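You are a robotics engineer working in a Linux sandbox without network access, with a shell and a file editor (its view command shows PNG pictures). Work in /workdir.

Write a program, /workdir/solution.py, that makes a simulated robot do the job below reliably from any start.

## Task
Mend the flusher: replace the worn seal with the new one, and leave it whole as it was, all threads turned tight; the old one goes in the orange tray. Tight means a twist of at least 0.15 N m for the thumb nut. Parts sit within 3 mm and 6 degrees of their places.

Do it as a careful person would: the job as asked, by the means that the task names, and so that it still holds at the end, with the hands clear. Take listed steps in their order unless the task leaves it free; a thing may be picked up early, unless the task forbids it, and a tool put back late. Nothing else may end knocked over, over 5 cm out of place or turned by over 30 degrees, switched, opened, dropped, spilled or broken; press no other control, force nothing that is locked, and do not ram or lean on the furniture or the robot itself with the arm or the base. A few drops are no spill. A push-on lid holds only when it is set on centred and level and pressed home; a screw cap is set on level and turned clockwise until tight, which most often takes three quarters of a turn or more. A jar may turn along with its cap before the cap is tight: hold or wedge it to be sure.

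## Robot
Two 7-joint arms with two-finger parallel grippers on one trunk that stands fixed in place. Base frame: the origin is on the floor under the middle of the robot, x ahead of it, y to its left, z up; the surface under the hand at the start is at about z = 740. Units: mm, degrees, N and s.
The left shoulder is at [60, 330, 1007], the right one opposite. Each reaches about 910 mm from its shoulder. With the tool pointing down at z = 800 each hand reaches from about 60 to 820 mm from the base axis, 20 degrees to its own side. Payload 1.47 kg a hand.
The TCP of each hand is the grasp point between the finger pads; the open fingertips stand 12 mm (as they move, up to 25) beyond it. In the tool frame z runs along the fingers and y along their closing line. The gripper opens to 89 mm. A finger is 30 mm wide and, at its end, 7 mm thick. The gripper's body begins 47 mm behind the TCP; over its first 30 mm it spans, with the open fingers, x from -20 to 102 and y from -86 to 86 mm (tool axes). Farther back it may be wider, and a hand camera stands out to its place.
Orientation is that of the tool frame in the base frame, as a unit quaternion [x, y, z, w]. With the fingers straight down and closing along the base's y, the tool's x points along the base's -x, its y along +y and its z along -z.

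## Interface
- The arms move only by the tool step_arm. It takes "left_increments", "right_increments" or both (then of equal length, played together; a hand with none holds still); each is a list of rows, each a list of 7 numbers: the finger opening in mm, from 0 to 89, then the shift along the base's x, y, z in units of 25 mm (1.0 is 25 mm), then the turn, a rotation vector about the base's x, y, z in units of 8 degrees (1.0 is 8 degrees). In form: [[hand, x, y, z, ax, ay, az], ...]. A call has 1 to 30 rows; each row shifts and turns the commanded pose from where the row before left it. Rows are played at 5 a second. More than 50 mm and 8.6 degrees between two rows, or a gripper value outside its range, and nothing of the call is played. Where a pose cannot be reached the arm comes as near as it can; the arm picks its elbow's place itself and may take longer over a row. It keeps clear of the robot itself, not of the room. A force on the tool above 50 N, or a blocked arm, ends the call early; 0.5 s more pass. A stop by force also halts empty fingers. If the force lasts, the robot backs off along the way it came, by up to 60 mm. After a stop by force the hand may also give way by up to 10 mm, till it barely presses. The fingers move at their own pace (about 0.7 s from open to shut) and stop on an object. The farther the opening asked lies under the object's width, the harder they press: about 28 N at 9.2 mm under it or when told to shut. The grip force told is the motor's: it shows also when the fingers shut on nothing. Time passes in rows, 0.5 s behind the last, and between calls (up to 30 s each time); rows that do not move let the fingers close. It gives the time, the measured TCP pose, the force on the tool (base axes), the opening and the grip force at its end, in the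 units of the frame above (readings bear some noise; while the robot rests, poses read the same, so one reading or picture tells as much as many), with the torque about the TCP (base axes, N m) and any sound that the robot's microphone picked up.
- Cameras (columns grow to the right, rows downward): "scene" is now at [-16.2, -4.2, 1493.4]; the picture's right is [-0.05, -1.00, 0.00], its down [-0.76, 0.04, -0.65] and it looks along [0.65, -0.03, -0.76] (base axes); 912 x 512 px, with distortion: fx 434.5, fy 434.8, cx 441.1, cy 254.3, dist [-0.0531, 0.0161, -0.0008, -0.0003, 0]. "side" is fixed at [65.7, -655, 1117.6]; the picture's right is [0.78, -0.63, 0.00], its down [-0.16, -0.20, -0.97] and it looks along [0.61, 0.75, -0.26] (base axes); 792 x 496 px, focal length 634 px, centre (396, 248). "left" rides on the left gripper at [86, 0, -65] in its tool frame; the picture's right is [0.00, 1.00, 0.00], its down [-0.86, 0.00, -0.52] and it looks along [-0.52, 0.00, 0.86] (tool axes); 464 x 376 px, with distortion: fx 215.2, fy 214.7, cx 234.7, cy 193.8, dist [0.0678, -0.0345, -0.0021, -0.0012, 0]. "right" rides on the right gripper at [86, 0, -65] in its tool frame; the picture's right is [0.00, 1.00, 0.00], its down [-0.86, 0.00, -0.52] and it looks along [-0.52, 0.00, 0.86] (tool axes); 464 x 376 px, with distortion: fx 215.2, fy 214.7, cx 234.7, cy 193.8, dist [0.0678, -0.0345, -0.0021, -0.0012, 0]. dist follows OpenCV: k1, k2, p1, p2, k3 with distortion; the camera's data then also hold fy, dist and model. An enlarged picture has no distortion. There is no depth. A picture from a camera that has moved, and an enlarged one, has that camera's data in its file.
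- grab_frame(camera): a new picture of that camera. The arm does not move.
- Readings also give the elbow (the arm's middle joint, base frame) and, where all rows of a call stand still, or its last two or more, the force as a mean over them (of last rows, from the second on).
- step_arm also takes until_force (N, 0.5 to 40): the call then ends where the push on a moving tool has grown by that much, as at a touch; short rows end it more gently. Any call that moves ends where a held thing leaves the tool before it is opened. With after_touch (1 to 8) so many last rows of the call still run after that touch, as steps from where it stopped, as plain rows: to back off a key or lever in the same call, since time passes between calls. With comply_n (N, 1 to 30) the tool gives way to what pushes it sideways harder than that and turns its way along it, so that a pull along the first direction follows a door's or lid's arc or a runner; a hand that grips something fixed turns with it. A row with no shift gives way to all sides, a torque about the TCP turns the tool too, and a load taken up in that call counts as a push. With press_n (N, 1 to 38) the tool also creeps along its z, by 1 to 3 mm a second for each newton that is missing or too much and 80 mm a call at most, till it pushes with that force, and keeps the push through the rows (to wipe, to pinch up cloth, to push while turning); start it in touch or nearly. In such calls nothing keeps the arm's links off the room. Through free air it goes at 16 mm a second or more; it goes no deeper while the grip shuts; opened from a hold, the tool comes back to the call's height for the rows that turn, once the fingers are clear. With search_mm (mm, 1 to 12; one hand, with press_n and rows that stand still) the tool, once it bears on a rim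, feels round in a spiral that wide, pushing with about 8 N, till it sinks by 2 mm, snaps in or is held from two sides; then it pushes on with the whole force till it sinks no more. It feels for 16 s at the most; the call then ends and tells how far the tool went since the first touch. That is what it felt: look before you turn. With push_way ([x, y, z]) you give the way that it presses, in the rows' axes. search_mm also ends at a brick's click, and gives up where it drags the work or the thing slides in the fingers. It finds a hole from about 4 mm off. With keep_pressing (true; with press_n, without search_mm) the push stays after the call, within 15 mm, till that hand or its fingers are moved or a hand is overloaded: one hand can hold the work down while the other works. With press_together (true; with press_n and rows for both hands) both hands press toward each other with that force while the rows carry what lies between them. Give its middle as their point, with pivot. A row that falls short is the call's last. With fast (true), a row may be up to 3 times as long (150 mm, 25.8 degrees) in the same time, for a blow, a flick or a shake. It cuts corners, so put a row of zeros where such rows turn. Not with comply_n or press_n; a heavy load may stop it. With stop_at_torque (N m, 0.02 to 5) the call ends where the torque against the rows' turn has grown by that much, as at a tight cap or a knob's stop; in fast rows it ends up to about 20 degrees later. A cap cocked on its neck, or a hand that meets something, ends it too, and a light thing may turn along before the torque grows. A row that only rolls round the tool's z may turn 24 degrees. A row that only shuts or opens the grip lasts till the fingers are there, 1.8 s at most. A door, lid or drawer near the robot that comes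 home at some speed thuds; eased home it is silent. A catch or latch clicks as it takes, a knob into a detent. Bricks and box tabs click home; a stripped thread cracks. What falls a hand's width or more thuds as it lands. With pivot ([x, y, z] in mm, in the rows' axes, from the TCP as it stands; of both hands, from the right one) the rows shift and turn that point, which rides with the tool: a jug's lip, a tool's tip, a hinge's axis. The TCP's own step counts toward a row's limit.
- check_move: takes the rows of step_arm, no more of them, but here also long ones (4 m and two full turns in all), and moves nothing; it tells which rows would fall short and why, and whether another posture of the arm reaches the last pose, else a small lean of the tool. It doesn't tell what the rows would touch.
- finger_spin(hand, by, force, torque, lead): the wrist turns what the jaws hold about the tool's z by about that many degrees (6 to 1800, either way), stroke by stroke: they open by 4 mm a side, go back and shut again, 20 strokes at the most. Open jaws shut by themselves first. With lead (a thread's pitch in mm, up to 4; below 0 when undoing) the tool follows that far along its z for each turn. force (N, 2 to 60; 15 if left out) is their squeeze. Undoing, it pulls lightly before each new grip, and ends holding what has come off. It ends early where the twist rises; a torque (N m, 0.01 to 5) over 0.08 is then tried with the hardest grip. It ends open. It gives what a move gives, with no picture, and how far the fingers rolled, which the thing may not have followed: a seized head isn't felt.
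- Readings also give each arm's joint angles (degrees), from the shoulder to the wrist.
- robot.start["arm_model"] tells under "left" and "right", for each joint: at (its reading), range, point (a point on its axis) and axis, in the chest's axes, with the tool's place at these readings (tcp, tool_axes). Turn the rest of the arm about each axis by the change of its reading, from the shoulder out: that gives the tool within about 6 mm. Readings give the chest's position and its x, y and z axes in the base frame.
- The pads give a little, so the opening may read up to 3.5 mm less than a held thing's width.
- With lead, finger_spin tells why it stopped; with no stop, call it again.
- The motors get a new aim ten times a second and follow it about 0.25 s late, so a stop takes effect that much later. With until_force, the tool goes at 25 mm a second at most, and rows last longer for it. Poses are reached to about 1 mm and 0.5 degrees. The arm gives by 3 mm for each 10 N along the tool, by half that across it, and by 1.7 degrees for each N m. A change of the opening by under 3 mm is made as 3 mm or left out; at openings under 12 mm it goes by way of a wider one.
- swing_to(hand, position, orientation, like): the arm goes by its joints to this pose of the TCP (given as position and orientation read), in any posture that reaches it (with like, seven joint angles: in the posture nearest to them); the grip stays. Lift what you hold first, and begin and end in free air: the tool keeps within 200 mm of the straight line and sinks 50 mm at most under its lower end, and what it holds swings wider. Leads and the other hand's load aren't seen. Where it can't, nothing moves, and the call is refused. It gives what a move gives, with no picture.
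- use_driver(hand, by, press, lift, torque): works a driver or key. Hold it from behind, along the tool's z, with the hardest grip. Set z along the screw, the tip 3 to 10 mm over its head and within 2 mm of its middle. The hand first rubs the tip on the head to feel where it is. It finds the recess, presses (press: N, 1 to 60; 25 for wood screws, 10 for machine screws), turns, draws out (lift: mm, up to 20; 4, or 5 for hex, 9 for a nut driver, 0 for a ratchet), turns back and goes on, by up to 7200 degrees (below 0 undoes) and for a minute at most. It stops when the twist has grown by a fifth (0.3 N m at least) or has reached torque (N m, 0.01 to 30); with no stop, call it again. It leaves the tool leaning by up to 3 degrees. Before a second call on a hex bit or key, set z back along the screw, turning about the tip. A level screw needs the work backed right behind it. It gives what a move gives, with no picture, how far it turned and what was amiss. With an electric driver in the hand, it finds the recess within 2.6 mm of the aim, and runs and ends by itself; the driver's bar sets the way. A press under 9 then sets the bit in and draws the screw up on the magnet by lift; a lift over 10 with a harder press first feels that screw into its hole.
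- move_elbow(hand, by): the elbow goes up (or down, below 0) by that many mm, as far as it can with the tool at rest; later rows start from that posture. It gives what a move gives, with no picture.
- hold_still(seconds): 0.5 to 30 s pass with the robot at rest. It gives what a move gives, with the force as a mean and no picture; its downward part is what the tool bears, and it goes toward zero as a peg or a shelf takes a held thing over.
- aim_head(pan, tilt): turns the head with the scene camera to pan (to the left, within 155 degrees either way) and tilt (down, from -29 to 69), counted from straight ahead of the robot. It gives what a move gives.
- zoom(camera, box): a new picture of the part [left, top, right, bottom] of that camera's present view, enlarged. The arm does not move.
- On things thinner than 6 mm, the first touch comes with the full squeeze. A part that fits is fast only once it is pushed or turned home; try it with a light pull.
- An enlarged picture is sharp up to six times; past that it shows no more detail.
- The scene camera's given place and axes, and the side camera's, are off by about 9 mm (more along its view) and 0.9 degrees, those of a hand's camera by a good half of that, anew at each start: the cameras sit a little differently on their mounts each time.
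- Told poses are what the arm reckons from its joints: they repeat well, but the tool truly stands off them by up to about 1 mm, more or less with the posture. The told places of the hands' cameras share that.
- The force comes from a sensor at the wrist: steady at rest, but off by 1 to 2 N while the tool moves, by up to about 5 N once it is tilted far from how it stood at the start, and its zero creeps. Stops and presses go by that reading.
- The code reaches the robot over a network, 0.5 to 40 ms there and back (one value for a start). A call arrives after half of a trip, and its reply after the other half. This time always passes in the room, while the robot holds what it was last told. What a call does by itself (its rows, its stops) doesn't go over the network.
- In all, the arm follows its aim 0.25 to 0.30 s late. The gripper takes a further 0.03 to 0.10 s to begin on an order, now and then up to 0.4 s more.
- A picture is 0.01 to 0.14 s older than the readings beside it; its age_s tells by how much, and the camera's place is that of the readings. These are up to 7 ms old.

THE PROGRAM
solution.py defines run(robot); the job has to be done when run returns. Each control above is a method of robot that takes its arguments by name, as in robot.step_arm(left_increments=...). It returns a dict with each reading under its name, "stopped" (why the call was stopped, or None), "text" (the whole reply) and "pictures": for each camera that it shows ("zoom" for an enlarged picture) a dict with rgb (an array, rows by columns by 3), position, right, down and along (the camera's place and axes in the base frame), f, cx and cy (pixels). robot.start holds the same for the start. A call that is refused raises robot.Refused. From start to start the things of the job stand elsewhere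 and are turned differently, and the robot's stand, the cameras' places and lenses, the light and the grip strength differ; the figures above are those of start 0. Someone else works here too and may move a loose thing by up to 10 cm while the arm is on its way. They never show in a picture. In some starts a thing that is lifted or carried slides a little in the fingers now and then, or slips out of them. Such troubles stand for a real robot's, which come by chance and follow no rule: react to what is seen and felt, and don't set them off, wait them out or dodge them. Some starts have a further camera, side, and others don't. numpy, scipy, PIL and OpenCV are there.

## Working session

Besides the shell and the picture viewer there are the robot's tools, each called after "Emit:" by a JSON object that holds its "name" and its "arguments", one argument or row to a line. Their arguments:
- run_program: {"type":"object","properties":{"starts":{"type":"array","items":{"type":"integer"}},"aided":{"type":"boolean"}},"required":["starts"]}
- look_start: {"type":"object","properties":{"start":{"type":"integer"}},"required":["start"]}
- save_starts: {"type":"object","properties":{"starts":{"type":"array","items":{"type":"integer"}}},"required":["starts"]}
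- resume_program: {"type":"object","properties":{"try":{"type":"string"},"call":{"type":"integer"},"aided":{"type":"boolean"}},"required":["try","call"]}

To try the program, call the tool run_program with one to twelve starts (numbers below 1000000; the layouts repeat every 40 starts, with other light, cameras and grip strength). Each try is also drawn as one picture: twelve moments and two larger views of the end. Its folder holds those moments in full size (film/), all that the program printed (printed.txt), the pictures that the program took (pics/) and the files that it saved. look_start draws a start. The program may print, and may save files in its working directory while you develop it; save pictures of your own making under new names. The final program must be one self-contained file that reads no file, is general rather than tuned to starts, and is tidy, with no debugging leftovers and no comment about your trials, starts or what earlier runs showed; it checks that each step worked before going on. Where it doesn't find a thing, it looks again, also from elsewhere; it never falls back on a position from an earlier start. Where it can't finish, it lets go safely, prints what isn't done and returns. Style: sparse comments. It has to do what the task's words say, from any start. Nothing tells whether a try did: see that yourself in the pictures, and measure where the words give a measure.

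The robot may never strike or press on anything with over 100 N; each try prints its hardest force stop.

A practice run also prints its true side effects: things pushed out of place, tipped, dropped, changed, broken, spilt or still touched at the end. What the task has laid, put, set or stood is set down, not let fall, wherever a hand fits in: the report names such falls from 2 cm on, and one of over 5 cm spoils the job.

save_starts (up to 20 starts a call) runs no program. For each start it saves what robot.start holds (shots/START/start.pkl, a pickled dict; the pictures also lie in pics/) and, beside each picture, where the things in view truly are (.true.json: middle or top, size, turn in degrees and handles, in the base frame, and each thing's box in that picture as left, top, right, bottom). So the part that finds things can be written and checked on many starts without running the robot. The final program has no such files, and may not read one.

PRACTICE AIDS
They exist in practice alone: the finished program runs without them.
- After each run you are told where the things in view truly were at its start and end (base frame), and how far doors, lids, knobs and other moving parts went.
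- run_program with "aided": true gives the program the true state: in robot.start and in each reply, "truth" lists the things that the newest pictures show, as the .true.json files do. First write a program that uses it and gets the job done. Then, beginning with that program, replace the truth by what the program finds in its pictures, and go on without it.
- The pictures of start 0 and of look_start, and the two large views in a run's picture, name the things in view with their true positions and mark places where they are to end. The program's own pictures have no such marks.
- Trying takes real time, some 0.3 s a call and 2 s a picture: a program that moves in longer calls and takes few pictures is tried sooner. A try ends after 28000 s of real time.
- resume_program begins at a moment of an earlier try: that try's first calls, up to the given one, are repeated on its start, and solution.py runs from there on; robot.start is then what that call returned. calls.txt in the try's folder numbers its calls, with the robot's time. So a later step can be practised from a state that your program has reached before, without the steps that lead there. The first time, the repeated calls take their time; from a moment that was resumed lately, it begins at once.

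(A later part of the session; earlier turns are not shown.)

```bash
cd /workdir; cat dev/build.py dev/off.py; cat dev/p1_vision.py
```

```text
"""build.py [final] | build.py resume RUN CALL [code]"""
import sys,re,pickle,zlib,base64
final='final' in sys.argv
out=[]
for f in ('p1_vision','p2_arm','p3_plan','p4_job'):
    for l in open(f'/workdir/dev/{f}.py').read().split('\n'):
        if re.match(r'from (p\d_\w+|dbg) import',l): continue
        if final and l.rstrip().endswith('#D'): continue
        out.append(l)
s='\n'.join(out)
s=re.sub(r'\n{4,}','\n\n\n',s)
if not final:
    dbg=open('/workdir/dev/dbg.py').read()
    if 'resume' in sys.argv:
        from off import states
        base,ds=states(sys.argv[2]); d=[d for d in ds if d['n']==int(sys.argv[3])][0]
        blob=base64.b64encode(zlib.compress(pickle.dumps((base,d,sys.argv[4] if len(sys.argv)>4 else '')))).decode()
        dbg=dbg.replace('RESUME=None',f'import pickle,zlib,base64\nRESUME=pickle.loads(zlib.decompress(base64.b64decode("{blob}")))')
    s=s.replace('UP = np.array',dbg+'\nUP = np.array',1)
open('/workdir/solution.py','w').write(s.rstrip()+'\n')
compile(s,'solution.py','exec')
print(len(s.split('\n')),'lines')
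import pickle,sys
sys.path.insert(0,'/workdir/dev')
def states(run):
    base=pickle.load(open(f'/workdir/runs/{run}/base.pkl','rb')); ds=[]
    with open(f'/workdir/runs/{run}/states.pkl','rb') as f:
        while True:
            try: ds.append(pickle.load(f))
            except EOFError: return base,ds
def job_at(run,n=None):
    import p4_job,dbg
    dbg.log=p4_job.log=lambda *a:print(*a)
    p4_job.keep=lambda *a,**k:None
    base,ds=states(run); d=ds[-1] if n is None else [d for d in ds if d['n']==n][0]
    class R: start=base['start']
    job=p4_job.Job(R); dbg.load_state(job,base,d,vars(p4_job)); return job
"""Mend the flusher: take it apart, change the seal, build it up again."""
from collections import namedtuple

import cv2
import numpy as np
from scipy.spatial import cKDTree
from scipy.spatial.transform import Rotation

UP = np.array([0.0, 0.0, 1.0])
TABLE = 740.0


def unit(v):
    v = np.asarray(v, float)
    return v / np.maximum(np.linalg.norm(v, axis=-1, keepdims=True), 1e-9)


def turn(degrees):
    return cv2.Rodrigues(np.radians(np.asarray(degrees, float)))[0]


def rotvec(matrix):
    return Rotation.from_matrix(matrix).as_rotvec(degrees=True)


def at(p, z):
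    return np.array([p[0], p[1], z], float)


def apart(a, b):
    return float(np.hypot(a[0] - b[0], a[1] - b[1]))


def lean(axis):
    return float(np.degrees(np.arccos(np.clip(axis[2], -1, 1))))


def frame_of(axis):
    side = unit(np.cross([0, 1, 0] if abs(axis[1]) < 0.9 else [1, 0, 0], axis))
    return np.column_stack([side, np.cross(axis, side), axis])


def grid(*ranges):
    return np.stack(np.meshgrid(*ranges, indexing="ij"), -1).reshape(-1, len(ranges))


def span(reach, step):
    n = int(round(reach / step))
    return np.arange(-n, n + 1) * float(step)


# ---------------------------------------------------------------- shapes

# bore and mouth: the radii of the holes in its upper and its lower face
Drum = namedtuple("Drum", "r low high bevel bore mouth", defaults=(0.0, 0.0, 0.0))


class Shape:
    """A round body as a stack of drums, from the middle of its underside; screens only hide its edges."""

    def __init__(self, *drums, screens=(), squash=np.eye(3)):
        self.drums, self.screens, self.squash = drums, screens, squash
        self.height = max(d.high for d in drums)
        self.radius = max(d.r for d in drums)

    def __add__(self, other):
        return Shape(*self.drums, *other.drums)

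    def raised(self, z):
        return Shape(*(d._replace(low=d.low + z, high=d.high + z) for d in self.drums))

    def amid(self, other):
        return Shape(*self.drums, screens=other.drums)

    def squeezed(self, axes, share):
        """Narrower along the y of these axes."""
        return Shape(*self.drums, squash=axes @ np.diag([1.0, share, 1.0]) @ axes.T)

    def hides(self, points, eye):
        way = eye - points
        rise = np.where(np.abs(way[:, 2]) < 1e-6, 1e-6, way[:, 2])
        nearest = -(points[:, :2] * way[:, :2]).sum(1) / ((way[:, :2] ** 2).sum(1) + 1e-9)
        hidden = np.zeros(len(points), bool)
        for d in self.drums + self.screens:
            for r, low, high in ((d.r, d.low + d.bevel, d.high - d.bevel), (d.r - d.bevel, d.low, d.high)):
                a, b = (low - 0.05 - points[:, 2]) / rise, (high - 0.05 - points[:, 2]) / rise
                first, last = np.maximum(np.minimum(a, b), 0), np.maximum(a, b)
                t = np.clip(nearest, first, last)[:, None]
                hidden |= (last > first) & (np.linalg.norm(points[:, :2] + t * way[:, :2], axis=1) < r - 0.05)
        return hidden

    def outline(self, base, axis, eye, gap):
        """Points and tangents of the edges that can be seen from the eye."""
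        frame = frame_of(axis)
        eye = (eye - base) @ frame
        points, tangents = [], []
        for d in self.drums:
            rims = {(d.mouth, d.low), (d.r, d.low + d.bevel), (d.r, d.high - d.bevel), (d.r - d.bevel, d.high),
                    (d.bore, d.high)}
            for r, z in sorted(rims):
                if r > 0:
                    a = np.linspace(0, 2 * np.pi, max(12, int(2 * np.pi * np.sqrt(12 * r) / gap)), endpoint=False)
                    points.append(np.column_stack([r * np.cos(a), r * np.sin(a), np.full(len(a), z)]))
                    tangents.append(np.column_stack([-np.sin(a), np.cos(a), 0 * a]))
            away = np.hypot(*eye[:2])
            if away > 1.2 * d.r:
                z = np.arange(d.low + d.bevel + gap / 2, d.high - d.bevel, 1.5 * gap)
                for a in np.arctan2(eye[1], eye[0]) + np.array([1, -1]) * np.arccos(d.r / away):
                    points.append(np.column_stack([0 * z + d.r * np.cos(a), 0 * z + d.r * np.sin(a), z]))
                    tangents.append(np.tile(UP, (len(z), 1)))
        points, tangents = np.vstack(points), np.vstack(tangents)
        seen = ~self.hides(points, eye)
        return base + points[seen] @ frame.T @ self.squash, tangents[seen] @ frame.T @ self.squash


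SEAT = Shape(Drum(56, 0, 18, 2), Drum(34.7, 31, 35), Drum(25.25, 35, 41, 1.7), Drum(16, 41, 50), Drum(4, 50, 146, 1.2))
SEAL = Shape(Drum(24, 0, 6, 0.9, 5.9, 5.9))
TUBE = Shape(Drum(22, 0, 4, 0, 0, 4.9), Drum(16, 4, 16), Drum(12, 16, 54, 1.2, 4.9))
FLOAT = Shape(Drum(22, 0, 28, 2, 12.75, 12.75))
CAGE = Shape(Drum(29, 0, 83, 1.25, 4.8, 26))
NUT = Shape(Drum(14.6, 0, 12, 0.5, 4.6, 4.6))
CAP = Shape(Drum(11, 0, 17, 1.2, 0, 4.4))


# ---------------------------------------------------------------- pictures

def fingertip(opening):
    """How far the fingertips stand beyond the TCP."""
    return float(np.interp(opening, [0, 22, 30, 45, 58, 75, 89], [25.0, 25.3, 25.0, 23.7, 21.7, 17.4, 12.7]))


class View:
    """A picture with its camera; mount is the camera's shift and turn from its told place."""

    def __init__(self, picture, mount=None, fingers=None):
        self.rgb = np.ascontiguousarray(picture["rgb"]).astype(np.float32)
        self.told = np.array(picture["position"], float)
        self.told_axes = Rotation.from_matrix(
            np.column_stack([picture["right"], picture["down"], picture["along"]])).as_matrix()
        self.f = np.array([picture["f"], picture.get("fy", picture["f"])], float)
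        self.c = np.array([picture["cx"], picture["cy"]], float) - 0.5
        self.dist = np.array(picture.get("dist", np.zeros(5)), float)
        self.size = np.array(self.rgb.shape[1::-1])
        self.fingers, self.load = fingers, None
        self.fields = {}
        self.smooth = cv2.GaussianBlur(self.rgb, (0, 0), 0.9)
        self.set_mount(np.zeros(6) if mount is None else mount)

    def set_mount(self, mount):
        self.eye = self.told + self.told_axes @ mount[:3]
        self.axes = self.told_axes @ turn(mount[3:])

    def project(self, points):
        q = (points - self.eye) @ self.axes
        depth = np.maximum(q[..., 2], 1e-3)
        x, y = q[..., 0] / depth, q[..., 1] / depth
        if self.dist.any():
            k1, k2, p1, p2, k3 = self.dist
            r2 = np.minimum(x * x + y * y, 2.5)
            s = 1 + r2 * (k1 + r2 * (k2 + r2 * k3))
            x, y = x * s + 2 * p1 * x * y + p2 * (r2 + 2 * x * x), y * s + p1 * (r2 + 2 * y * y) + 2 * p2 * x * y
        return np.stack([x, y], -1) * self.f + self.c

    def on_level(self, pixel, z):
        lens = np.array([[self.f[0], 0, self.c[0]], [0, self.f[1], self.c[1]], [0, 0, 1]])
        ray = self.axes @ np.append(cv2.undistortPoints(np.array([[pixel]], float), lens, self.dist), 1)
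        return self.eye + ray * (z - self.eye[2]) / min(ray[2], -1e-3)

    def scale(self, point):
        """Pixels a millimetre."""
        return self.f[0] / max((point - self.eye) @ self.axes[:, 2], 20)

    def inside(self, pixels, margin=2):
        return ((pixels >= margin) & (pixels < self.size - 1 - margin)).all(-1)

    def behind_hand(self, points):
        hidden = np.zeros(len(points), bool)
        if self.load is not None:
            shape, base, axis = self.load
            hidden |= shape.hides((points - base) @ frame_of(axis), (self.eye - base) @ frame_of(axis))
        if self.fingers is not None:
            place, axes, opening = self.fingers
            p, eye = (points - place) @ axes, (self.eye - place) @ axes
            for x in np.linspace(-15, 15, 7):
                t = (x - p[:, 0]) / np.where(np.abs(eye[0] - p[:, 0]) < 1e-3, 1e-3, eye[0] - p[:, 0])
                q = p + t[:, None] * (eye - p)
                out = np.abs(q[:, 1]) - opening / 2
                hidden |= (t > 0) & (t < 1) & (q[:, 2] < fingertip(opening)) & (out > 0.3) & (out < 16)
        return hidden

    def edges_of(self, shape, base, axis, gap):
        """The shape's edge points, their pixels and their normals in the picture."""
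        points, tangents = shape.outline(base, axis, self.eye, gap)
        pixels = self.project(points)
        way = unit(self.project(points + 0.2 * tangents) - pixels)
        seen = ~self.behind_hand(points)
        return points[seen], pixels[seen], np.column_stack([-way[:, 1], way[:, 0]])[seen]

    def field(self, blur):
        """Each pixel's edge direction as a doubled angle, of length 1 on a clear edge."""
        blur = round(max(blur, 0.8) * 4) / 4
        if blur not in self.fields:
            soft = cv2.GaussianBlur(self.rgb, (0, 0), blur)
            gx, gy = (cv2.Sobel(soft, cv2.CV_32F, i, 1 - i) * (blur / 8) for i in (1, 0))
            xx, xy, yy = (gx * gx).sum(2), (gx * gy).sum(2), (gy * gy).sum(2)
            floor = 6.0 + 6 * np.median((xx + yy)[::3, ::3])
            self.fields[blur] = ((xx - yy + 2j * xy) / (xx + yy + floor)).astype(np.complex64)
        return self.fields[blur]

    def agreement(self, pixels, normals, blur):
        ij = np.clip(np.rint(pixels), 0, self.size - 1).astype(int)
        value = (self.field(blur)[ij[..., 1], ij[..., 0]] * (normals[..., 0] - 1j * normals[..., 1]) ** 2).real
        return value * self.inside(pixels)

    def offsets(self, pixels, normals, reach):
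        """How far along each normal the nearest good edge lies, and how clear it is."""
        steps = span(reach + 1.5, 0.5)
        line = (pixels[:, None] + steps[:, None] * normals[:, None]).astype(np.float32)
        colour = cv2.remap(self.smooth, line[..., 0], line[..., 1], cv2.INTER_CUBIC, borderMode=cv2.BORDER_REPLICATE)
        slope = np.linalg.norm(colour[:, 2:] - colour[:, :-2], axis=2)
        before, middle, after = slope[:, :-2], slope[:, 1:-1], slope[:, 2:]
        steps = steps[2:-2]
        clear = np.clip(self.agreement(line[:, 2:-2], normals[:, None], 1.0), 0, 1)
        merit = ((middle >= before) & (middle > after)) * clear * middle ** 0.3 * np.exp(-(steps / reach) ** 2)
        k, n = merit.argmax(1), np.arange(len(pixels))
        bend = np.minimum(before[n, k] - 2 * middle[n, k] + after[n, k], -1e-6)
        fine = np.clip(0.25 * (before[n, k] - after[n, k]) / bend, -0.25, 0.25)
        return steps[k] + fine, clear[n, k] * (merit[n, k] > 0)

    def colour_at(self, points):
        ij = np.clip(np.rint(self.project(points)), 0, self.size - 1).astype(int)
        return self.smooth[ij[..., 1], ij[..., 0]]


Fit = namedtuple("Fit", "base axis score mount")


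def sweep(view, shape, base, axis, shifts, step):
    """How well the shape's edges agree with the picture at each shift from base."""
    scale = view.scale(base)
    points, _, normals = view.edges_of(shape, base, axis, max(3.0, shape.radius / 6))
    if len(points) < 12:
        return np.zeros(len(shifts))
    scores = []
    for part in np.array_split(shifts, 1 + len(shifts) * len(points) // 150000):
        pixels = view.project(points + part[:, None])
        count = np.maximum(view.inside(pixels).sum(1), 0.6 * len(points))
        scores.append(view.agreement(pixels, normals, 0.5 * step * scale).sum(1) / count)
    return np.concatenate(scores)


def refine(views, shape, base, axis=UP, give=(5, 5, 0), tip=0.0, mount=None, loose=0.0, reaches=(4, 3, 2, 1.5, 1.5)):
    """Least squares on edges. give (mm), tip (degrees) and loose (the mount) say how far each may be off."""
    sigma = np.concatenate([give, [tip] * 3, loose * np.array([3.5, 3.5, 3.5, 0.4, 0.4, 0.4])])
    x = np.zeros(12)
    if loose:
        x[6:] = mount
    score = 0.0
    for reach in reaches:
        rows, misses, weights, hits = [], [], [], []
        here, way = base + x[:3], turn(x[3:6]) @ axis
        for view in views:
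            if loose:
                view.set_mount(x[6:])
            points, pixels, normals = view.edges_of(shape, here, way, 1.2)
            seen = view.inside(pixels, 4)
            if seen.sum() < 20:
                continue
            points, pixels, normals = points[seen], pixels[seen], normals[seen]
            zoom = max(1.0, 0.2 * view.scale(here + shape.height / 2 * way))
            miss, clear = view.offsets(pixels, normals, reach * zoom)
            miss = miss / zoom
            q = (points - view.eye) @ view.axes
            g = np.column_stack([normals, -(normals * q[:, :2]).sum(1) / q[:, 2]]) * view.f[0] / q[:, 2:] / zoom
            world = g @ view.axes.T
            rows.append(np.hstack([world, np.radians(np.cross(points - here, world)), -g, np.radians(np.cross(g, q))]))
            misses.append(miss)
            weights.append(clear * 120 / len(miss))
            hits.append(np.mean(clear * np.exp(-(miss / 1.3) ** 2)))
        if not rows:
            return Fit(here, way, 0.0, mount)
        rows, misses, weights = np.vstack(rows) * sigma, np.concatenate(misses), np.concatenate(weights)
        held = np.divide(x, sigma, out=np.zeros(12), where=sigma > 0)
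        change = np.zeros(12)
        for _ in range(4):
            w = weights / (1 + ((misses - rows @ change) / (0.4 * reach)) ** 2)
            change = np.linalg.solve(rows.T @ (rows * w[:, None]) + np.eye(12), rows.T @ (w * misses) - held)
        x += change * sigma
        score = float(np.mean(hits))
    return Fit(base + x[:3], turn(x[3:6]) @ axis, score, x[6:] if loose else mount)


def search(view, shape, centre, radius, depth=0.0, axis=UP, tip=0.0, keep=3):
    """Fits of the shape within radius of centre and depth of its height, the best first."""
    step = max(1.0, 1.3 / view.scale(centre), radius / 90)
    tile = min(radius, 24.0)
    local = grid(span(tile, step), span(tile, step), span(depth, 1.5 * step))
    places, scores = [], []
    for shift in grid(*[span(np.ceil(radius / (2 * tile) - 0.5) * 2 * tile, 2 * tile)] * 2, [0.0]):
        ends = view.project(centre + shift + np.outer([0, shape.height], axis))
        if np.linalg.norm(shift) < radius + 1.42 * tile and view.inside(ends, -tile * view.scale(centre)).any():
            places.append(centre + shift + local)
            scores.append(sweep(view, shape, centre + shift, axis, local, step))
    if not places:
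        return []
    places, scores = np.vstack(places), np.concatenate(scores)
    fits = []
    for _ in range(keep):
        best = places[scores.argmax()]
        scores[np.linalg.norm(places - best, axis=1) < 3 * step] = -1
        near = grid(*[span(1.5 * step, step / 3)] * 2, span(min(depth, 1.5 * step), step / 2))
        best = best + near[sweep(view, shape, best, axis, near, step / 3).argmax()]
        fits.append(refine([view], shape, best, axis, (5, 5, min(depth, 5)), tip))
    return sorted(fits, key=lambda fit: -fit.score)


# ---------------------------------------------------------------- colours, tray, leaflet and table

# lowest hue, highest hue, lowest saturation
COLOURS = {"blue": (203, 232, 0.42), "green": (85, 145, 0.3), "yellow": (38, 62, 0.5),
           "orange": (15, 36, 0.52), "red": (345, 373, 0.5)}


def coloured(rgb, colour):
    hsv = cv2.cvtColor(np.clip(rgb, 0, 255).reshape(-1, 1, 3) / np.float32(255), cv2.COLOR_RGB2HSV)
    hue, saturation, value = np.moveaxis(hsv.reshape(rgb.shape), -1, 0)
    if colour == "dark":
        return value < 0.36
    if colour == "white":
        return (saturation < 0.3) & (value > 0.2)
    low, high, least = COLOURS[colour]
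    return ((hue - low) % 360 < high - low) & (saturation > least) & (value > 0.13)


def patches(view, colour, z, area):
    """Places at height z of the colour's patches that are about that large (mm2), the likeliest first."""
    mask = cv2.morphologyEx(coloured(view.smooth, colour).astype(np.uint8), cv2.MORPH_CLOSE, np.ones((3, 3)))
    count, _, stats, middles = cv2.connectedComponentsWithStats(mask)
    found = []
    for i in range(1, count):
        if stats[i, 4] >= 6:
            place = view.on_level(middles[i], z)
            misfit = abs(np.log(stats[i, 4] / view.scale(place) ** 2 / area))
            if misfit < 1.0 and 150 < place[0] < 1000 and abs(place[1]) < 850:
                found.append((misfit, place))
    return [place for _, place in sorted(found, key=lambda item: item[0])]


def from_above(view, centre, reach, step):
    """The picture laid on the level of centre: places, colours and what is in view."""
    side = span(reach, step)
    places = (centre + grid(side, side, [0.0])).reshape(len(side), len(side), 3)
    pixels = view.project(places).astype(np.float32)
    return places, cv2.remap(view.smooth, pixels[..., 0], pixels[..., 1], cv2.INTER_LINEAR), view.inside(pixels)


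def tray_in(view, near, reach):
    """The middle of what shows of the orange tray, at its floor, and whether that is all of it."""
    places, rgb, seen = from_above(view, at(near, TABLE + 20), reach + 100, 2.0)
    mask = cv2.morphologyEx((coloured(rgb, "orange") & seen).astype(np.uint8), cv2.MORPH_OPEN, np.ones((4, 4)))
    _, labels, stats, _ = cv2.connectedComponentsWithStats(mask)
    points = places[(mask > 0) & (stats[labels, 4] > 100)][:, :2]
    if len(points) < 400:
        return None, False
    points = points[np.linalg.norm(points - np.median(points, axis=0), axis=1) < 135]
    middle, sides, _ = cv2.minAreaRect(points.astype(np.float32))
    return at(middle, TABLE + 4), 110 < min(sides) and max(sides) < 160


LEAFLET = np.array([[0, -210, 2], [0, 210, 2], [152, 210, 264], [152, -210, 264]], float)


def leaflet_in(view, flusher):
    """The place and heading of the leaflet's leaning board, which faces the flusher."""
    sides = np.roll(LEAFLET, -1, 0) - LEAFLET
    points = (LEAFLET[:, None] + np.linspace(0.05, 0.95, 10)[:, None] * sides[:, None]).reshape(-1, 3)

    def rate(places, heading, blur):
        pixels = view.project(places[:, None] + points @ turn(heading * UP).T).reshape(len(places), 4, 10, 2)
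        way = unit(pixels[:, :, -1:] - pixels[:, :, :1])
        return view.agreement(pixels, np.stack([-way[..., 1], way[..., 0]], -1), blur).mean((1, 2))

    rough = []
    for heading in range(0, 360, 3):
        places = at(flusher, TABLE) + grid(np.arange(70.0, 520, 10), span(400, 12), [0.0]) @ turn(heading * UP).T
        places = places[(places[:, 0] > 250) & (places[:, 0] < 1100)]
        if len(places):
            scores = rate(places, heading, 2.5)
            rough += [(scores[i], heading, places[i]) for i in np.argsort(-scores)[:4]]
    best = (0.0, 0.0, None)
    for _, heading, place in sorted(rough, key=lambda item: -item[0])[:40]:
        places = place + grid(span(15, 3), span(15, 3), [0.0])
        for h in heading + span(2, 1):
            scores = rate(places, h, 1.0)
            best = max(best, (scores.max(), h, places[scores.argmax()]), key=lambda item: item[0])
    return (best[2], best[1]) if best[0] > 0.33 else None


def bare_table(view, near):
    """Places on the table, and for each how far the nearest thing, edge or hidden spot is."""
    step = 5.0
    places, rgb, seen = from_above(view, np.array([600.0, 0.0, TABLE]), 850, step)
    log = np.log(rgb + 8)
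    tint = log - log.mean(2, keepdims=True)
    close = np.linalg.norm(places - at(near, TABLE), axis=2) < 250
    light = log.mean(2) - np.median(log.mean(2)[close & seen])
    mask = seen & (np.linalg.norm(tint - np.median(tint[close & seen], axis=0), axis=2) < 0.055)
    mask = cv2.medianBlur((mask & (light > -0.95) & (light < 0.4)).astype(np.uint8), 3)
    _, labels = cv2.connectedComponents(cv2.morphologyEx(mask, cv2.MORPH_OPEN, np.ones((5, 5))))
    table = labels == 1 + np.bincount(labels[close], minlength=2)[1:].argmax()
    room = step * cv2.distanceTransform(table.astype(np.uint8), cv2.DIST_L2, 5)
    return places[::4, ::4].reshape(-1, 3), room[::4, ::4].ravel()
```

```bash
cd /workdir; cat dev/p2_arm.py; cat dev/p3_plan.py
```

```text
from p1_vision import *  #D


# ---------------------------------------------------------------- arms

class Trouble(Exception):
    """A step didn't work; it can be tried again."""


class Lost(Trouble):
    """What the hand held has left it."""


Pose = namedtuple("Pose", "place axes")


def tool(heading, tilt=0.0):
    """Fingers down and leaning by tilt towards the heading, on which side the camera is."""
    return turn(heading * UP) @ np.diag([1.0, -1.0, -1.0]) @ turn([0, tilt, 0])


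def heading_of(pose):
    return float(np.degrees(np.arctan2(pose.axes[0, 1], -pose.axes[1, 1])))


def raised(pose, z):
    return Pose(pose.place + z * UP, pose.axes)


def between(a, b, share):
    return Pose(a.place + share * (b.place - a.place), turn(share * rotvec(b.axes @ a.axes.T)) @ a.axes)


def angle(a, b):
    return float(np.linalg.norm(rotvec(b.axes @ a.axes.T)))


def hand_balls(opening):
    """The hand as balls (x, y, z, radius) in the tool frame."""
    tip, half = fingertip(opening), opening / 2
    balls = [(0, 0, -71, 24), (0, 0, -160, 48), (0, 0, -220, 52), (85, 0, -80, 25), (55, 0, -115, 22),
             (-45, 0, -115, 26)]
    for s in (1, -1):
        for back, r in ((4, 4), (13, 5), (25, 7), (42, 10)):
            balls += [(x, s * (half + r), tip - back, r) for x in (r - 15, 0, 15 - r)]
        balls += [(0, s * (half + 20), tip - 65, 21), (0, s * 35, -71, 24), (0, s * 25, -110, 42)]
    return np.array(balls, float)


def enlarged(robot, camera, view, points):
    """A picture of that part of the view which holds the points."""
    pixels = np.clip(view.project(points), 0, view.size)
    low, high = pixels.min(0), pixels.max(0)
    half = np.clip(((high - low) / view.size).max(), 1 / 6, 1) * view.size / 2
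    middle = np.clip((low + high) / 2, half, view.size - half)
    box = [int(round(n)) for n in (*(middle - half), *(middle + half))]
    return robot.zoom(camera=camera, box=box)["pictures"]["zoom"]


class Arm:
    def __init__(self, robot, side):
        self.robot, self.side = robot, side
        model = robot.start["arm_model"][side]
        joints = np.array(model["point"])
        self.shoulder = robot.start["chest position"] + joints[1] @ np.array(robot.start["chest axes"])
        self.upper, self.fore = np.linalg.norm(joints[[3, 5]] - joints[[1, 3]], axis=1)
        hand = model["tcp"] - joints[5]
        self.drop, self.jut = abs(hand @ model["axis"][6]), np.linalg.norm(np.cross(hand, model["axis"][6]))
        self.swivel = round(model["axis"][0][2])
        self.read(robot.start)
        self.aim, self.opening = self.told, min(self.width, 89.0)
        self.lens = View(robot.start["pictures"][side])
        self.lens_pose = Pose((self.lens.told - self.told.place) @ self.told.axes, self.told.axes.T @ self.lens.told_axes)
        self.mount = np.zeros(6)
        self.calibrated = False
        self.part = None
        self.hold = None

    def read(self, reply):
        side = self.side
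        self.told = Pose(np.array(reply[side + "_position"], float),
                         Rotation.from_quat(reply[side + "_orientation"]).as_matrix())
        self.force = np.array(reply[side + "_ft_force"], float)
        self.torque = np.array(reply[side + "_wrist_torque"], float)
        self.width = reply[side + "_gripper_width"]
        self.elbow = np.array(reply[side + "_elbow"], float)
        self.joints = np.array(reply[side + "_joint angles"], float)
        self.stopped = reply.get("stopped") or ""
        self.text = reply["text"]

    def heading(self, point):
        return float(np.degrees(np.arctan2(*(point - self.shoulder)[1::-1])))

    def skeleton(self, pose):
        """Elbow and wrist with the elbow up, and how much reach is to spare."""
        along = pose.axes[:, 2]
        flange = pose.place - self.drop * along
        wrist = flange - self.jut * unit(np.cross(along, np.cross(at(flange - self.shoulder, 0), -UP)))
        length = np.linalg.norm(wrist - self.shoulder)
        way = (wrist - self.shoulder) / length
        out = (self.upper ** 2 - self.fore ** 2 + length ** 2) / (2 * length)
        elbow = self.shoulder + out * way + np.sqrt(max(self.upper ** 2 - out ** 2, 0)) * unit(UP - way[2] * way)
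        return elbow, wrist, min(self.upper + self.fore - length, apart(wrist, self.shoulder) - 130)

    def balls(self, pose, opening):
        elbow, wrist, _ = self.skeleton(pose)
        balls = hand_balls(opening)
        balls[:, :3] = pose.place + balls[:, :3] @ pose.axes.T
        return np.vstack([balls, np.column_stack([np.linspace(elbow, wrist, 9), np.full(9, 60.0)])])

    def play(self, goal, step, **options):
        """A straight move of the aim, in rows of step mm; tells whether it ran to its end."""
        shift, spin = goal.place - self.aim.place, rotvec(goal.axes @ self.aim.axes.T)
        count = int(max(1, np.ceil(np.linalg.norm(shift) / step - 1e-6), np.ceil(np.linalg.norm(spin) / 8)))
        row = [float(n) for n in (self.opening, *(shift / count / 25), *(spin / count / 8))]
        for done in range(0, count, 30):
            self.read(self.robot.step_arm(**{self.side + "_increments": [row] * min(30, count - done)}, **options))
            if self.stopped:
                break
        on_line = self.aim.place + unit(shift) * ((self.told.place - self.aim.place) @ unit(shift))
        if not self.stopped:
            self.aim = goal
        elif np.linalg.norm(on_line - self.told.place) < 2 and np.linalg.norm(spin) < 1:
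            self.aim = Pose(on_line, goal.axes)
        else:
            self.aim = self.told
        self.check_hold()
        return not self.stopped

    def held(self):
        """Where the held part's base and axis are."""
        return self.told.place + self.told.axes @ self.hold.base, self.told.axes @ self.hold.axis

    def check_hold(self):
        if self.part and self.width < self.part.width - 8:
            part, self.part = self.part, None
            part.lose(self.held()[0])
            raise Lost(f"the {part.name} has left the hand")

    def move(self, goal, step=40.0):
        """A move through free air."""
        if self.skeleton(goal)[2] < 2 < self.skeleton(self.aim)[2]:
            raise Trouble(f"the {self.side} arm doesn't reach")
        arrived = self.play(goal, step)
        gap, off = np.linalg.norm(self.told.place - self.aim.place), angle(self.told, self.aim)
        self.aim = between(self.aim, self.told, 1.0 if gap > 1.5 or off > 1 else 0.25)
        if not arrived or gap > 6 or off > 4:
            raise Trouble(f"the {self.side} arm didn't get where it was sent ({self.stopped or 'fell short'})")

    def feel(self, goal, force=4.0, step=5.0):
        """A slow move that ends at a touch; tells whether it got through untouched."""
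        return self.play(goal, step, until_force=force)

    def grip(self, opening):
        self.opening = float(np.clip(opening, 0, 89))
        self.play(self.aim, 1.0)

    def let_go(self, opening):
        self.part = None
        self.grip(opening)

    def rest(self, seconds=0.5):
        self.read(self.robot.hold_still(seconds=seconds))

    def spin(self, **options):
        self.read(self.robot.finger_spin(hand=self.side, **options))
        self.aim, self.opening = self.told, min(self.width, 89.0)

    def swing(self, goal):
        """By the joints, into the posture with the elbow up and the wrist in the middle of its range."""
        like = [self.swivel * self.heading(goal.place), -20.0, 0.0, 100.0, 0.0, 90.0, 0.0]
        self.read(self.robot.swing_to(hand=self.side, position=goal.place.tolist(), like=like,
                                      orientation=Rotation.from_matrix(goal.axes).as_quat().tolist()))
        self.aim = self.told

    def lift_elbow(self):
        if self.skeleton(self.told)[0][2] - self.elbow[2] > 25:
            self.read(self.robot.move_elbow(hand=self.side, by=300))
            self.aim = self.told

    def look(self, points=None):
        """A view from the hand's camera, enlarged to the points if some are given."""
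        if points is None:
            picture = self.robot.grab_frame(camera=self.side)["pictures"][self.side]
        else:
            self.lens.told = self.told.place + self.told.axes @ self.lens_pose.place
            self.lens.told_axes = self.told.axes @ self.lens_pose.axes
            self.lens.set_mount(self.mount)
            picture = enlarged(self.robot, self.side, self.lens, points)
        view = View(picture, self.mount, (*self.told, self.width))
        if self.part:
            view.load = (self.part.shape, *self.held())
        return view
from p2_arm import *  #D


# ---------------------------------------------------------------- parts and paths

Hold = namedtuple("Hold", "base axis")
ROD = SEAT.height
# the table, a tray, the boss in the spares tray
FLOORS = (TABLE, TABLE + 4, TABLE + 14)


def skin(shape, base, axis=UP, gap=8.0):
    """Points all over the shape."""
    points = []
    for d in shape.drums:
        rings = [(d.r, z) for z in np.linspace(d.low, d.high, 2 + int((d.high - d.low) / gap))]
        rings += [(r, z) for r in np.arange(d.r - gap, 0, -gap) for z in (d.low, d.high)]
        for r, z in rings:
            a = np.linspace(0, 2 * np.pi, 4 + int(2 * np.pi * r / gap), endpoint=False)
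            points.append(np.column_stack([r * np.cos(a), r * np.sin(a), np.full(len(a), z)]))
    return base + np.vstack(points) @ frame_of(axis).T


def around(points, margin):
    return (points[:, None] + margin * np.array([[1, 0, 0], [-1, 0, 0], [0, 1, 0], [0, -1, 0]])).reshape(-1, 3)


def tilt_of(axis):
    """How far the tool has to lean for this axis of its frame to point up."""
    return float(np.degrees(np.arctan2(axis[0], -axis[2])))


def low_corner(tilt, opening):
    """The fingertips' lowest point in the tool frame."""
    return np.array([-15 * np.clip(tilt / 20, -1, 1), 0, fingertip(opening)])


def pose_for(hold, base, heading):
    """The tool's pose in which what it holds stands upright at base."""
    axes = tool(heading, tilt_of(hold.axis))
    return Pose(base - axes @ hold.base, axes)


class Part:
    """home: its underside's height in the flusher; entries: heights at which it has to thread onto something.
    The pads meet it at level above its underside, bite from their ends and inset from their middles."""

    def __init__(self, name, shape, colour, home, level, bite, tilts=(0, 10, 22), entries=(), inset=0.0):
        self.name, self.shape, self.colour, self.home = name, shape, colour, home
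        self.level, self.bite, self.tilts, self.entries, self.inset = level, bite, tilts, (ROD, *entries), inset
        self.width = 2 * max(d.r for d in shape.drums if d.low <= level <= d.high)
        self.reversible = shape.drums[0].bore == shape.drums[0].mouth
        self.base, self.axis, self.last_seen = None, UP, None
        self.rests, self.offset = home, np.zeros(3)
        self.checked = self.fast = True

    def lose(self, near):
        self.base, self.last_seen = None, near

    def middle(self, base, axis):
        return base + self.shape.height / 2 * axis

    def floor(self):
        return skin(self.shape, self.base, self.axis)[:, 2].min()

    def resting(self, spot, axis):
        """Its base when it rests on the spot with its axis that way."""
        base = spot - self.shape.height / 2 * axis
        return base + (spot[2] - skin(self.shape, base, axis)[:, 2].min()) * UP

    def tumbles(self):
        """The ways its axis can point once it has fallen over."""
        if self.shape is SEAL:
            return []
        slope = (self.shape.drums[-1].r - self.shape.drums[0].r) / (self.shape.height - 4)
        ways = np.radians(np.arange(0, 180 if self.reversible else 360, 15))
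        return [unit([np.cos(a), np.sin(a), slope]) for a in ways] + [-UP] * (not self.reversible)

    def shows(self, view, shape, base, axis):
        """Whether the picture has its colour there."""
        frame = frame_of(axis)
        points = skin(shape, base, axis, 3.0)
        points = points[~shape.hides((points - base) @ frame, (view.eye - base) @ frame) & ~view.behind_hand(points)]
        points = points[view.inside(view.project(points))]
        return len(points) > 10 and coloured(view.colour_at(points), self.colour).mean() > 0.3

    def holds(self, on_floor=False):
        """The ways to hold it upright. Only a seal that isn't on a floor has room for the fingertips below it."""
        holds = []
        for tilt in self.tilts + (0,) * (on_floor and self.shape is SEAL):
            axis = np.array([np.sin(np.radians(tilt)), 0, -np.cos(np.radians(tilt))])
            corner = low_corner(tilt, self.width)
            base = np.array([self.inset, 0, corner[2] - self.bite]) - self.level * axis
            if self.shape is not SEAL:
                base -= max(2 - (corner - base) @ axis, 0) * axis
            elif on_floor:
                base = corner - 1.2 * axis
            holds.append(Hold(base, axis))
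        return holds

    def held_at(self, pose, base, axis):
        """The hold that fingers at this pose get; they draw the part to their middle."""
        hold = Hold((base - pose.place) @ pose.axes, axis @ pose.axes)
        if self.reversible and hold.axis[2] > 0:
            hold = Hold(hold.base + self.shape.height * hold.axis, -hold.axis)
        return Hold(hold.base * [1, 0, 1], unit(hold.axis * [1, 0, 1]))

    def stance(self, hold):
        """The hold by which to put it down, and how far it is from upright then: the hand leans only so far."""
        quarter = next(q for q in (0, 90, -90, 180) if -42 < tilt_of(turn([0, q, 0]) @ hold.axis) < 67)
        up, middle = turn([0, quarter, 0]) @ hold.axis, self.middle(*hold)
        return Hold(middle + ((skin(self.shape, *hold) - middle) @ up).min() * up, up), abs(quarter)

    def righting_grasps(self, outward):
        """Poses in which to take it once it has fallen over, first those from which it can be stood up."""
        lying = abs(self.axis[2]) < 0.7
        point = self.base + self.axis * (self.level if lying else min(self.shape.height / 2, 15))
        along = np.degrees(np.arctan2(self.axis[1], self.axis[0])) - outward if lying else 0.0
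        poses = []
        for tilt in (54, -36, 64, -26, 20, 0):
            for swing in sorted(((along + 180) % 360 - 180, along % 360 - 180), key=abs):
                if abs(swing) < 125:
                    axes = tool(outward + swing, tilt)
                    tip = at(point, max(point[2] - 10, self.floor() + 2))
                    poses.append(Pose(tip - axes @ low_corner(tilt, self.width), axes))
        return sorted(poses, key=lambda pose: self.stance(self.held_at(pose, self.base, self.axis))[1])


class Room:
    """What an arm has to keep clear of, as points."""

    def __init__(self, arm, points, opening=None):
        self.arm, self.tree = arm, cKDTree(np.vstack(points))
        self.opening = opening or (arm.width if arm.part else arm.opening)
        self.load = skin(arm.part.shape, *arm.hold, gap=10.0) if arm.part else np.zeros((0, 3))

    def clearance(self, pose, floor=False):
        if self.arm.skeleton(pose)[2] < 7:
            return -100.0
        balls = self.arm.balls(pose, self.opening)
        centres = np.vstack([balls[:, :3], pose.place + self.load @ pose.axes.T])
        radii = np.append(balls[:, 3], np.full(len(self.load), 2.0))
        gaps = self.tree.query(centres, distance_upper_bound=100)[0]
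        gaps = np.where(floor | (radii > 12), np.minimum(gaps, centres[:, 2] - TABLE), gaps)
        return float(min((gaps - radii).min(), 40))

    def choose(self, holds, base, rises):
        """The hold and pose for a part at base that leave most room on the way up, facing outward if they can."""
        best = (0.0, None, None)
        for swing in (0, 20, -20, 40, -40, 65, -65, 90, -90):
            for hold in holds:
                pose = pose_for(hold, base, self.arm.heading(base) + swing)
                room = min(self.clearance(raised(pose, z)) for z in np.linspace(*rises, 5))
                merit = min(room, 14) - abs(swing) / 40
                if room > 1 and (best[1] is None or merit > best[0]):
                    best = (merit, hold, pose)
            if best[0] >= 14 - abs(swing) / 40:
                break
        return best[1:]

    def path(self, start, end):
        """The shortest of some simple paths that keeps clear, as its corners."""
        a, b = start.place, end.place
        across = unit(np.cross(b - a, UP))
        routes = [[]]
        for z in max(a[2], b[2]) + np.array([0, 20, 50, 90, 140, 200, 270, 340]):
            routes += [[at(a, z)], [at(b, z)], [at(a, z), at(b, z)]]
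            routes += [[at(a + share * (b - a) + side * across, z)]
                       for share in (0.25, 0.5, 0.75) for side in (0, 90, -90, 180, -180)]
            routes += [[at(a, min(z, a[2] + 90)), at((a + b) / 2 + side * across, z), at(b, min(z, b[2] + 90))]
                       for side in (0, 120, -120)]
        ends = self.clearance(start, True), self.clearance(end, True)
        best = (-np.inf, None)

        def cost(route):
            legs = np.diff([a, *route, b], axis=0)
            slanting = np.minimum(np.linalg.norm(legs[:, :2], axis=1), np.abs(legs[:, 2]))
            return np.linalg.norm(legs, axis=1).sum() + np.maximum(slanting - 25, 0).sum()

        for route in sorted(routes, key=cost):
            corners = np.array([a, *route, b])
            legs = np.linalg.norm(np.diff(corners, axis=0), axis=1)
            shares = np.cumsum(np.linalg.norm(np.diff(corners[:, :2], axis=0), axis=1) + 1e-3)
            poses = [start] + [Pose(p, between(start, end, s / shares[-1]).axes) for p, s in zip(corners[1:], shares)]
            worst = np.inf
            for i, leg in enumerate(legs):
                for share in np.linspace(0, 1, 2 + int(max(leg / 14, angle(*poses[i:i + 2]) / 8)))[1:]:
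                    gone = legs[:i].sum() + share * leg
                    wanted = min(20, *(c + 0.3 * max(s - 30, 0) for c, s in zip(ends, (gone, legs.sum() - gone))))
                    worst = min(worst, self.clearance(between(*poses[i:i + 2], share), True) - max(wanted, -20) + 2)
                    if worst <= best[0]:
                        break
                if worst <= best[0]:
                    break
            if worst > best[0]:
                best = (worst, [p for p, before in zip(poses[1:], poses)
                                if np.linalg.norm(p.place - before.place) > 0.05 or angle(p, before) > 0.05])
            if worst >= 0:
                break
        if best[0] < -12:
            raise Trouble(f"the {self.arm.side} arm has no clear path")
        return best[1]
```

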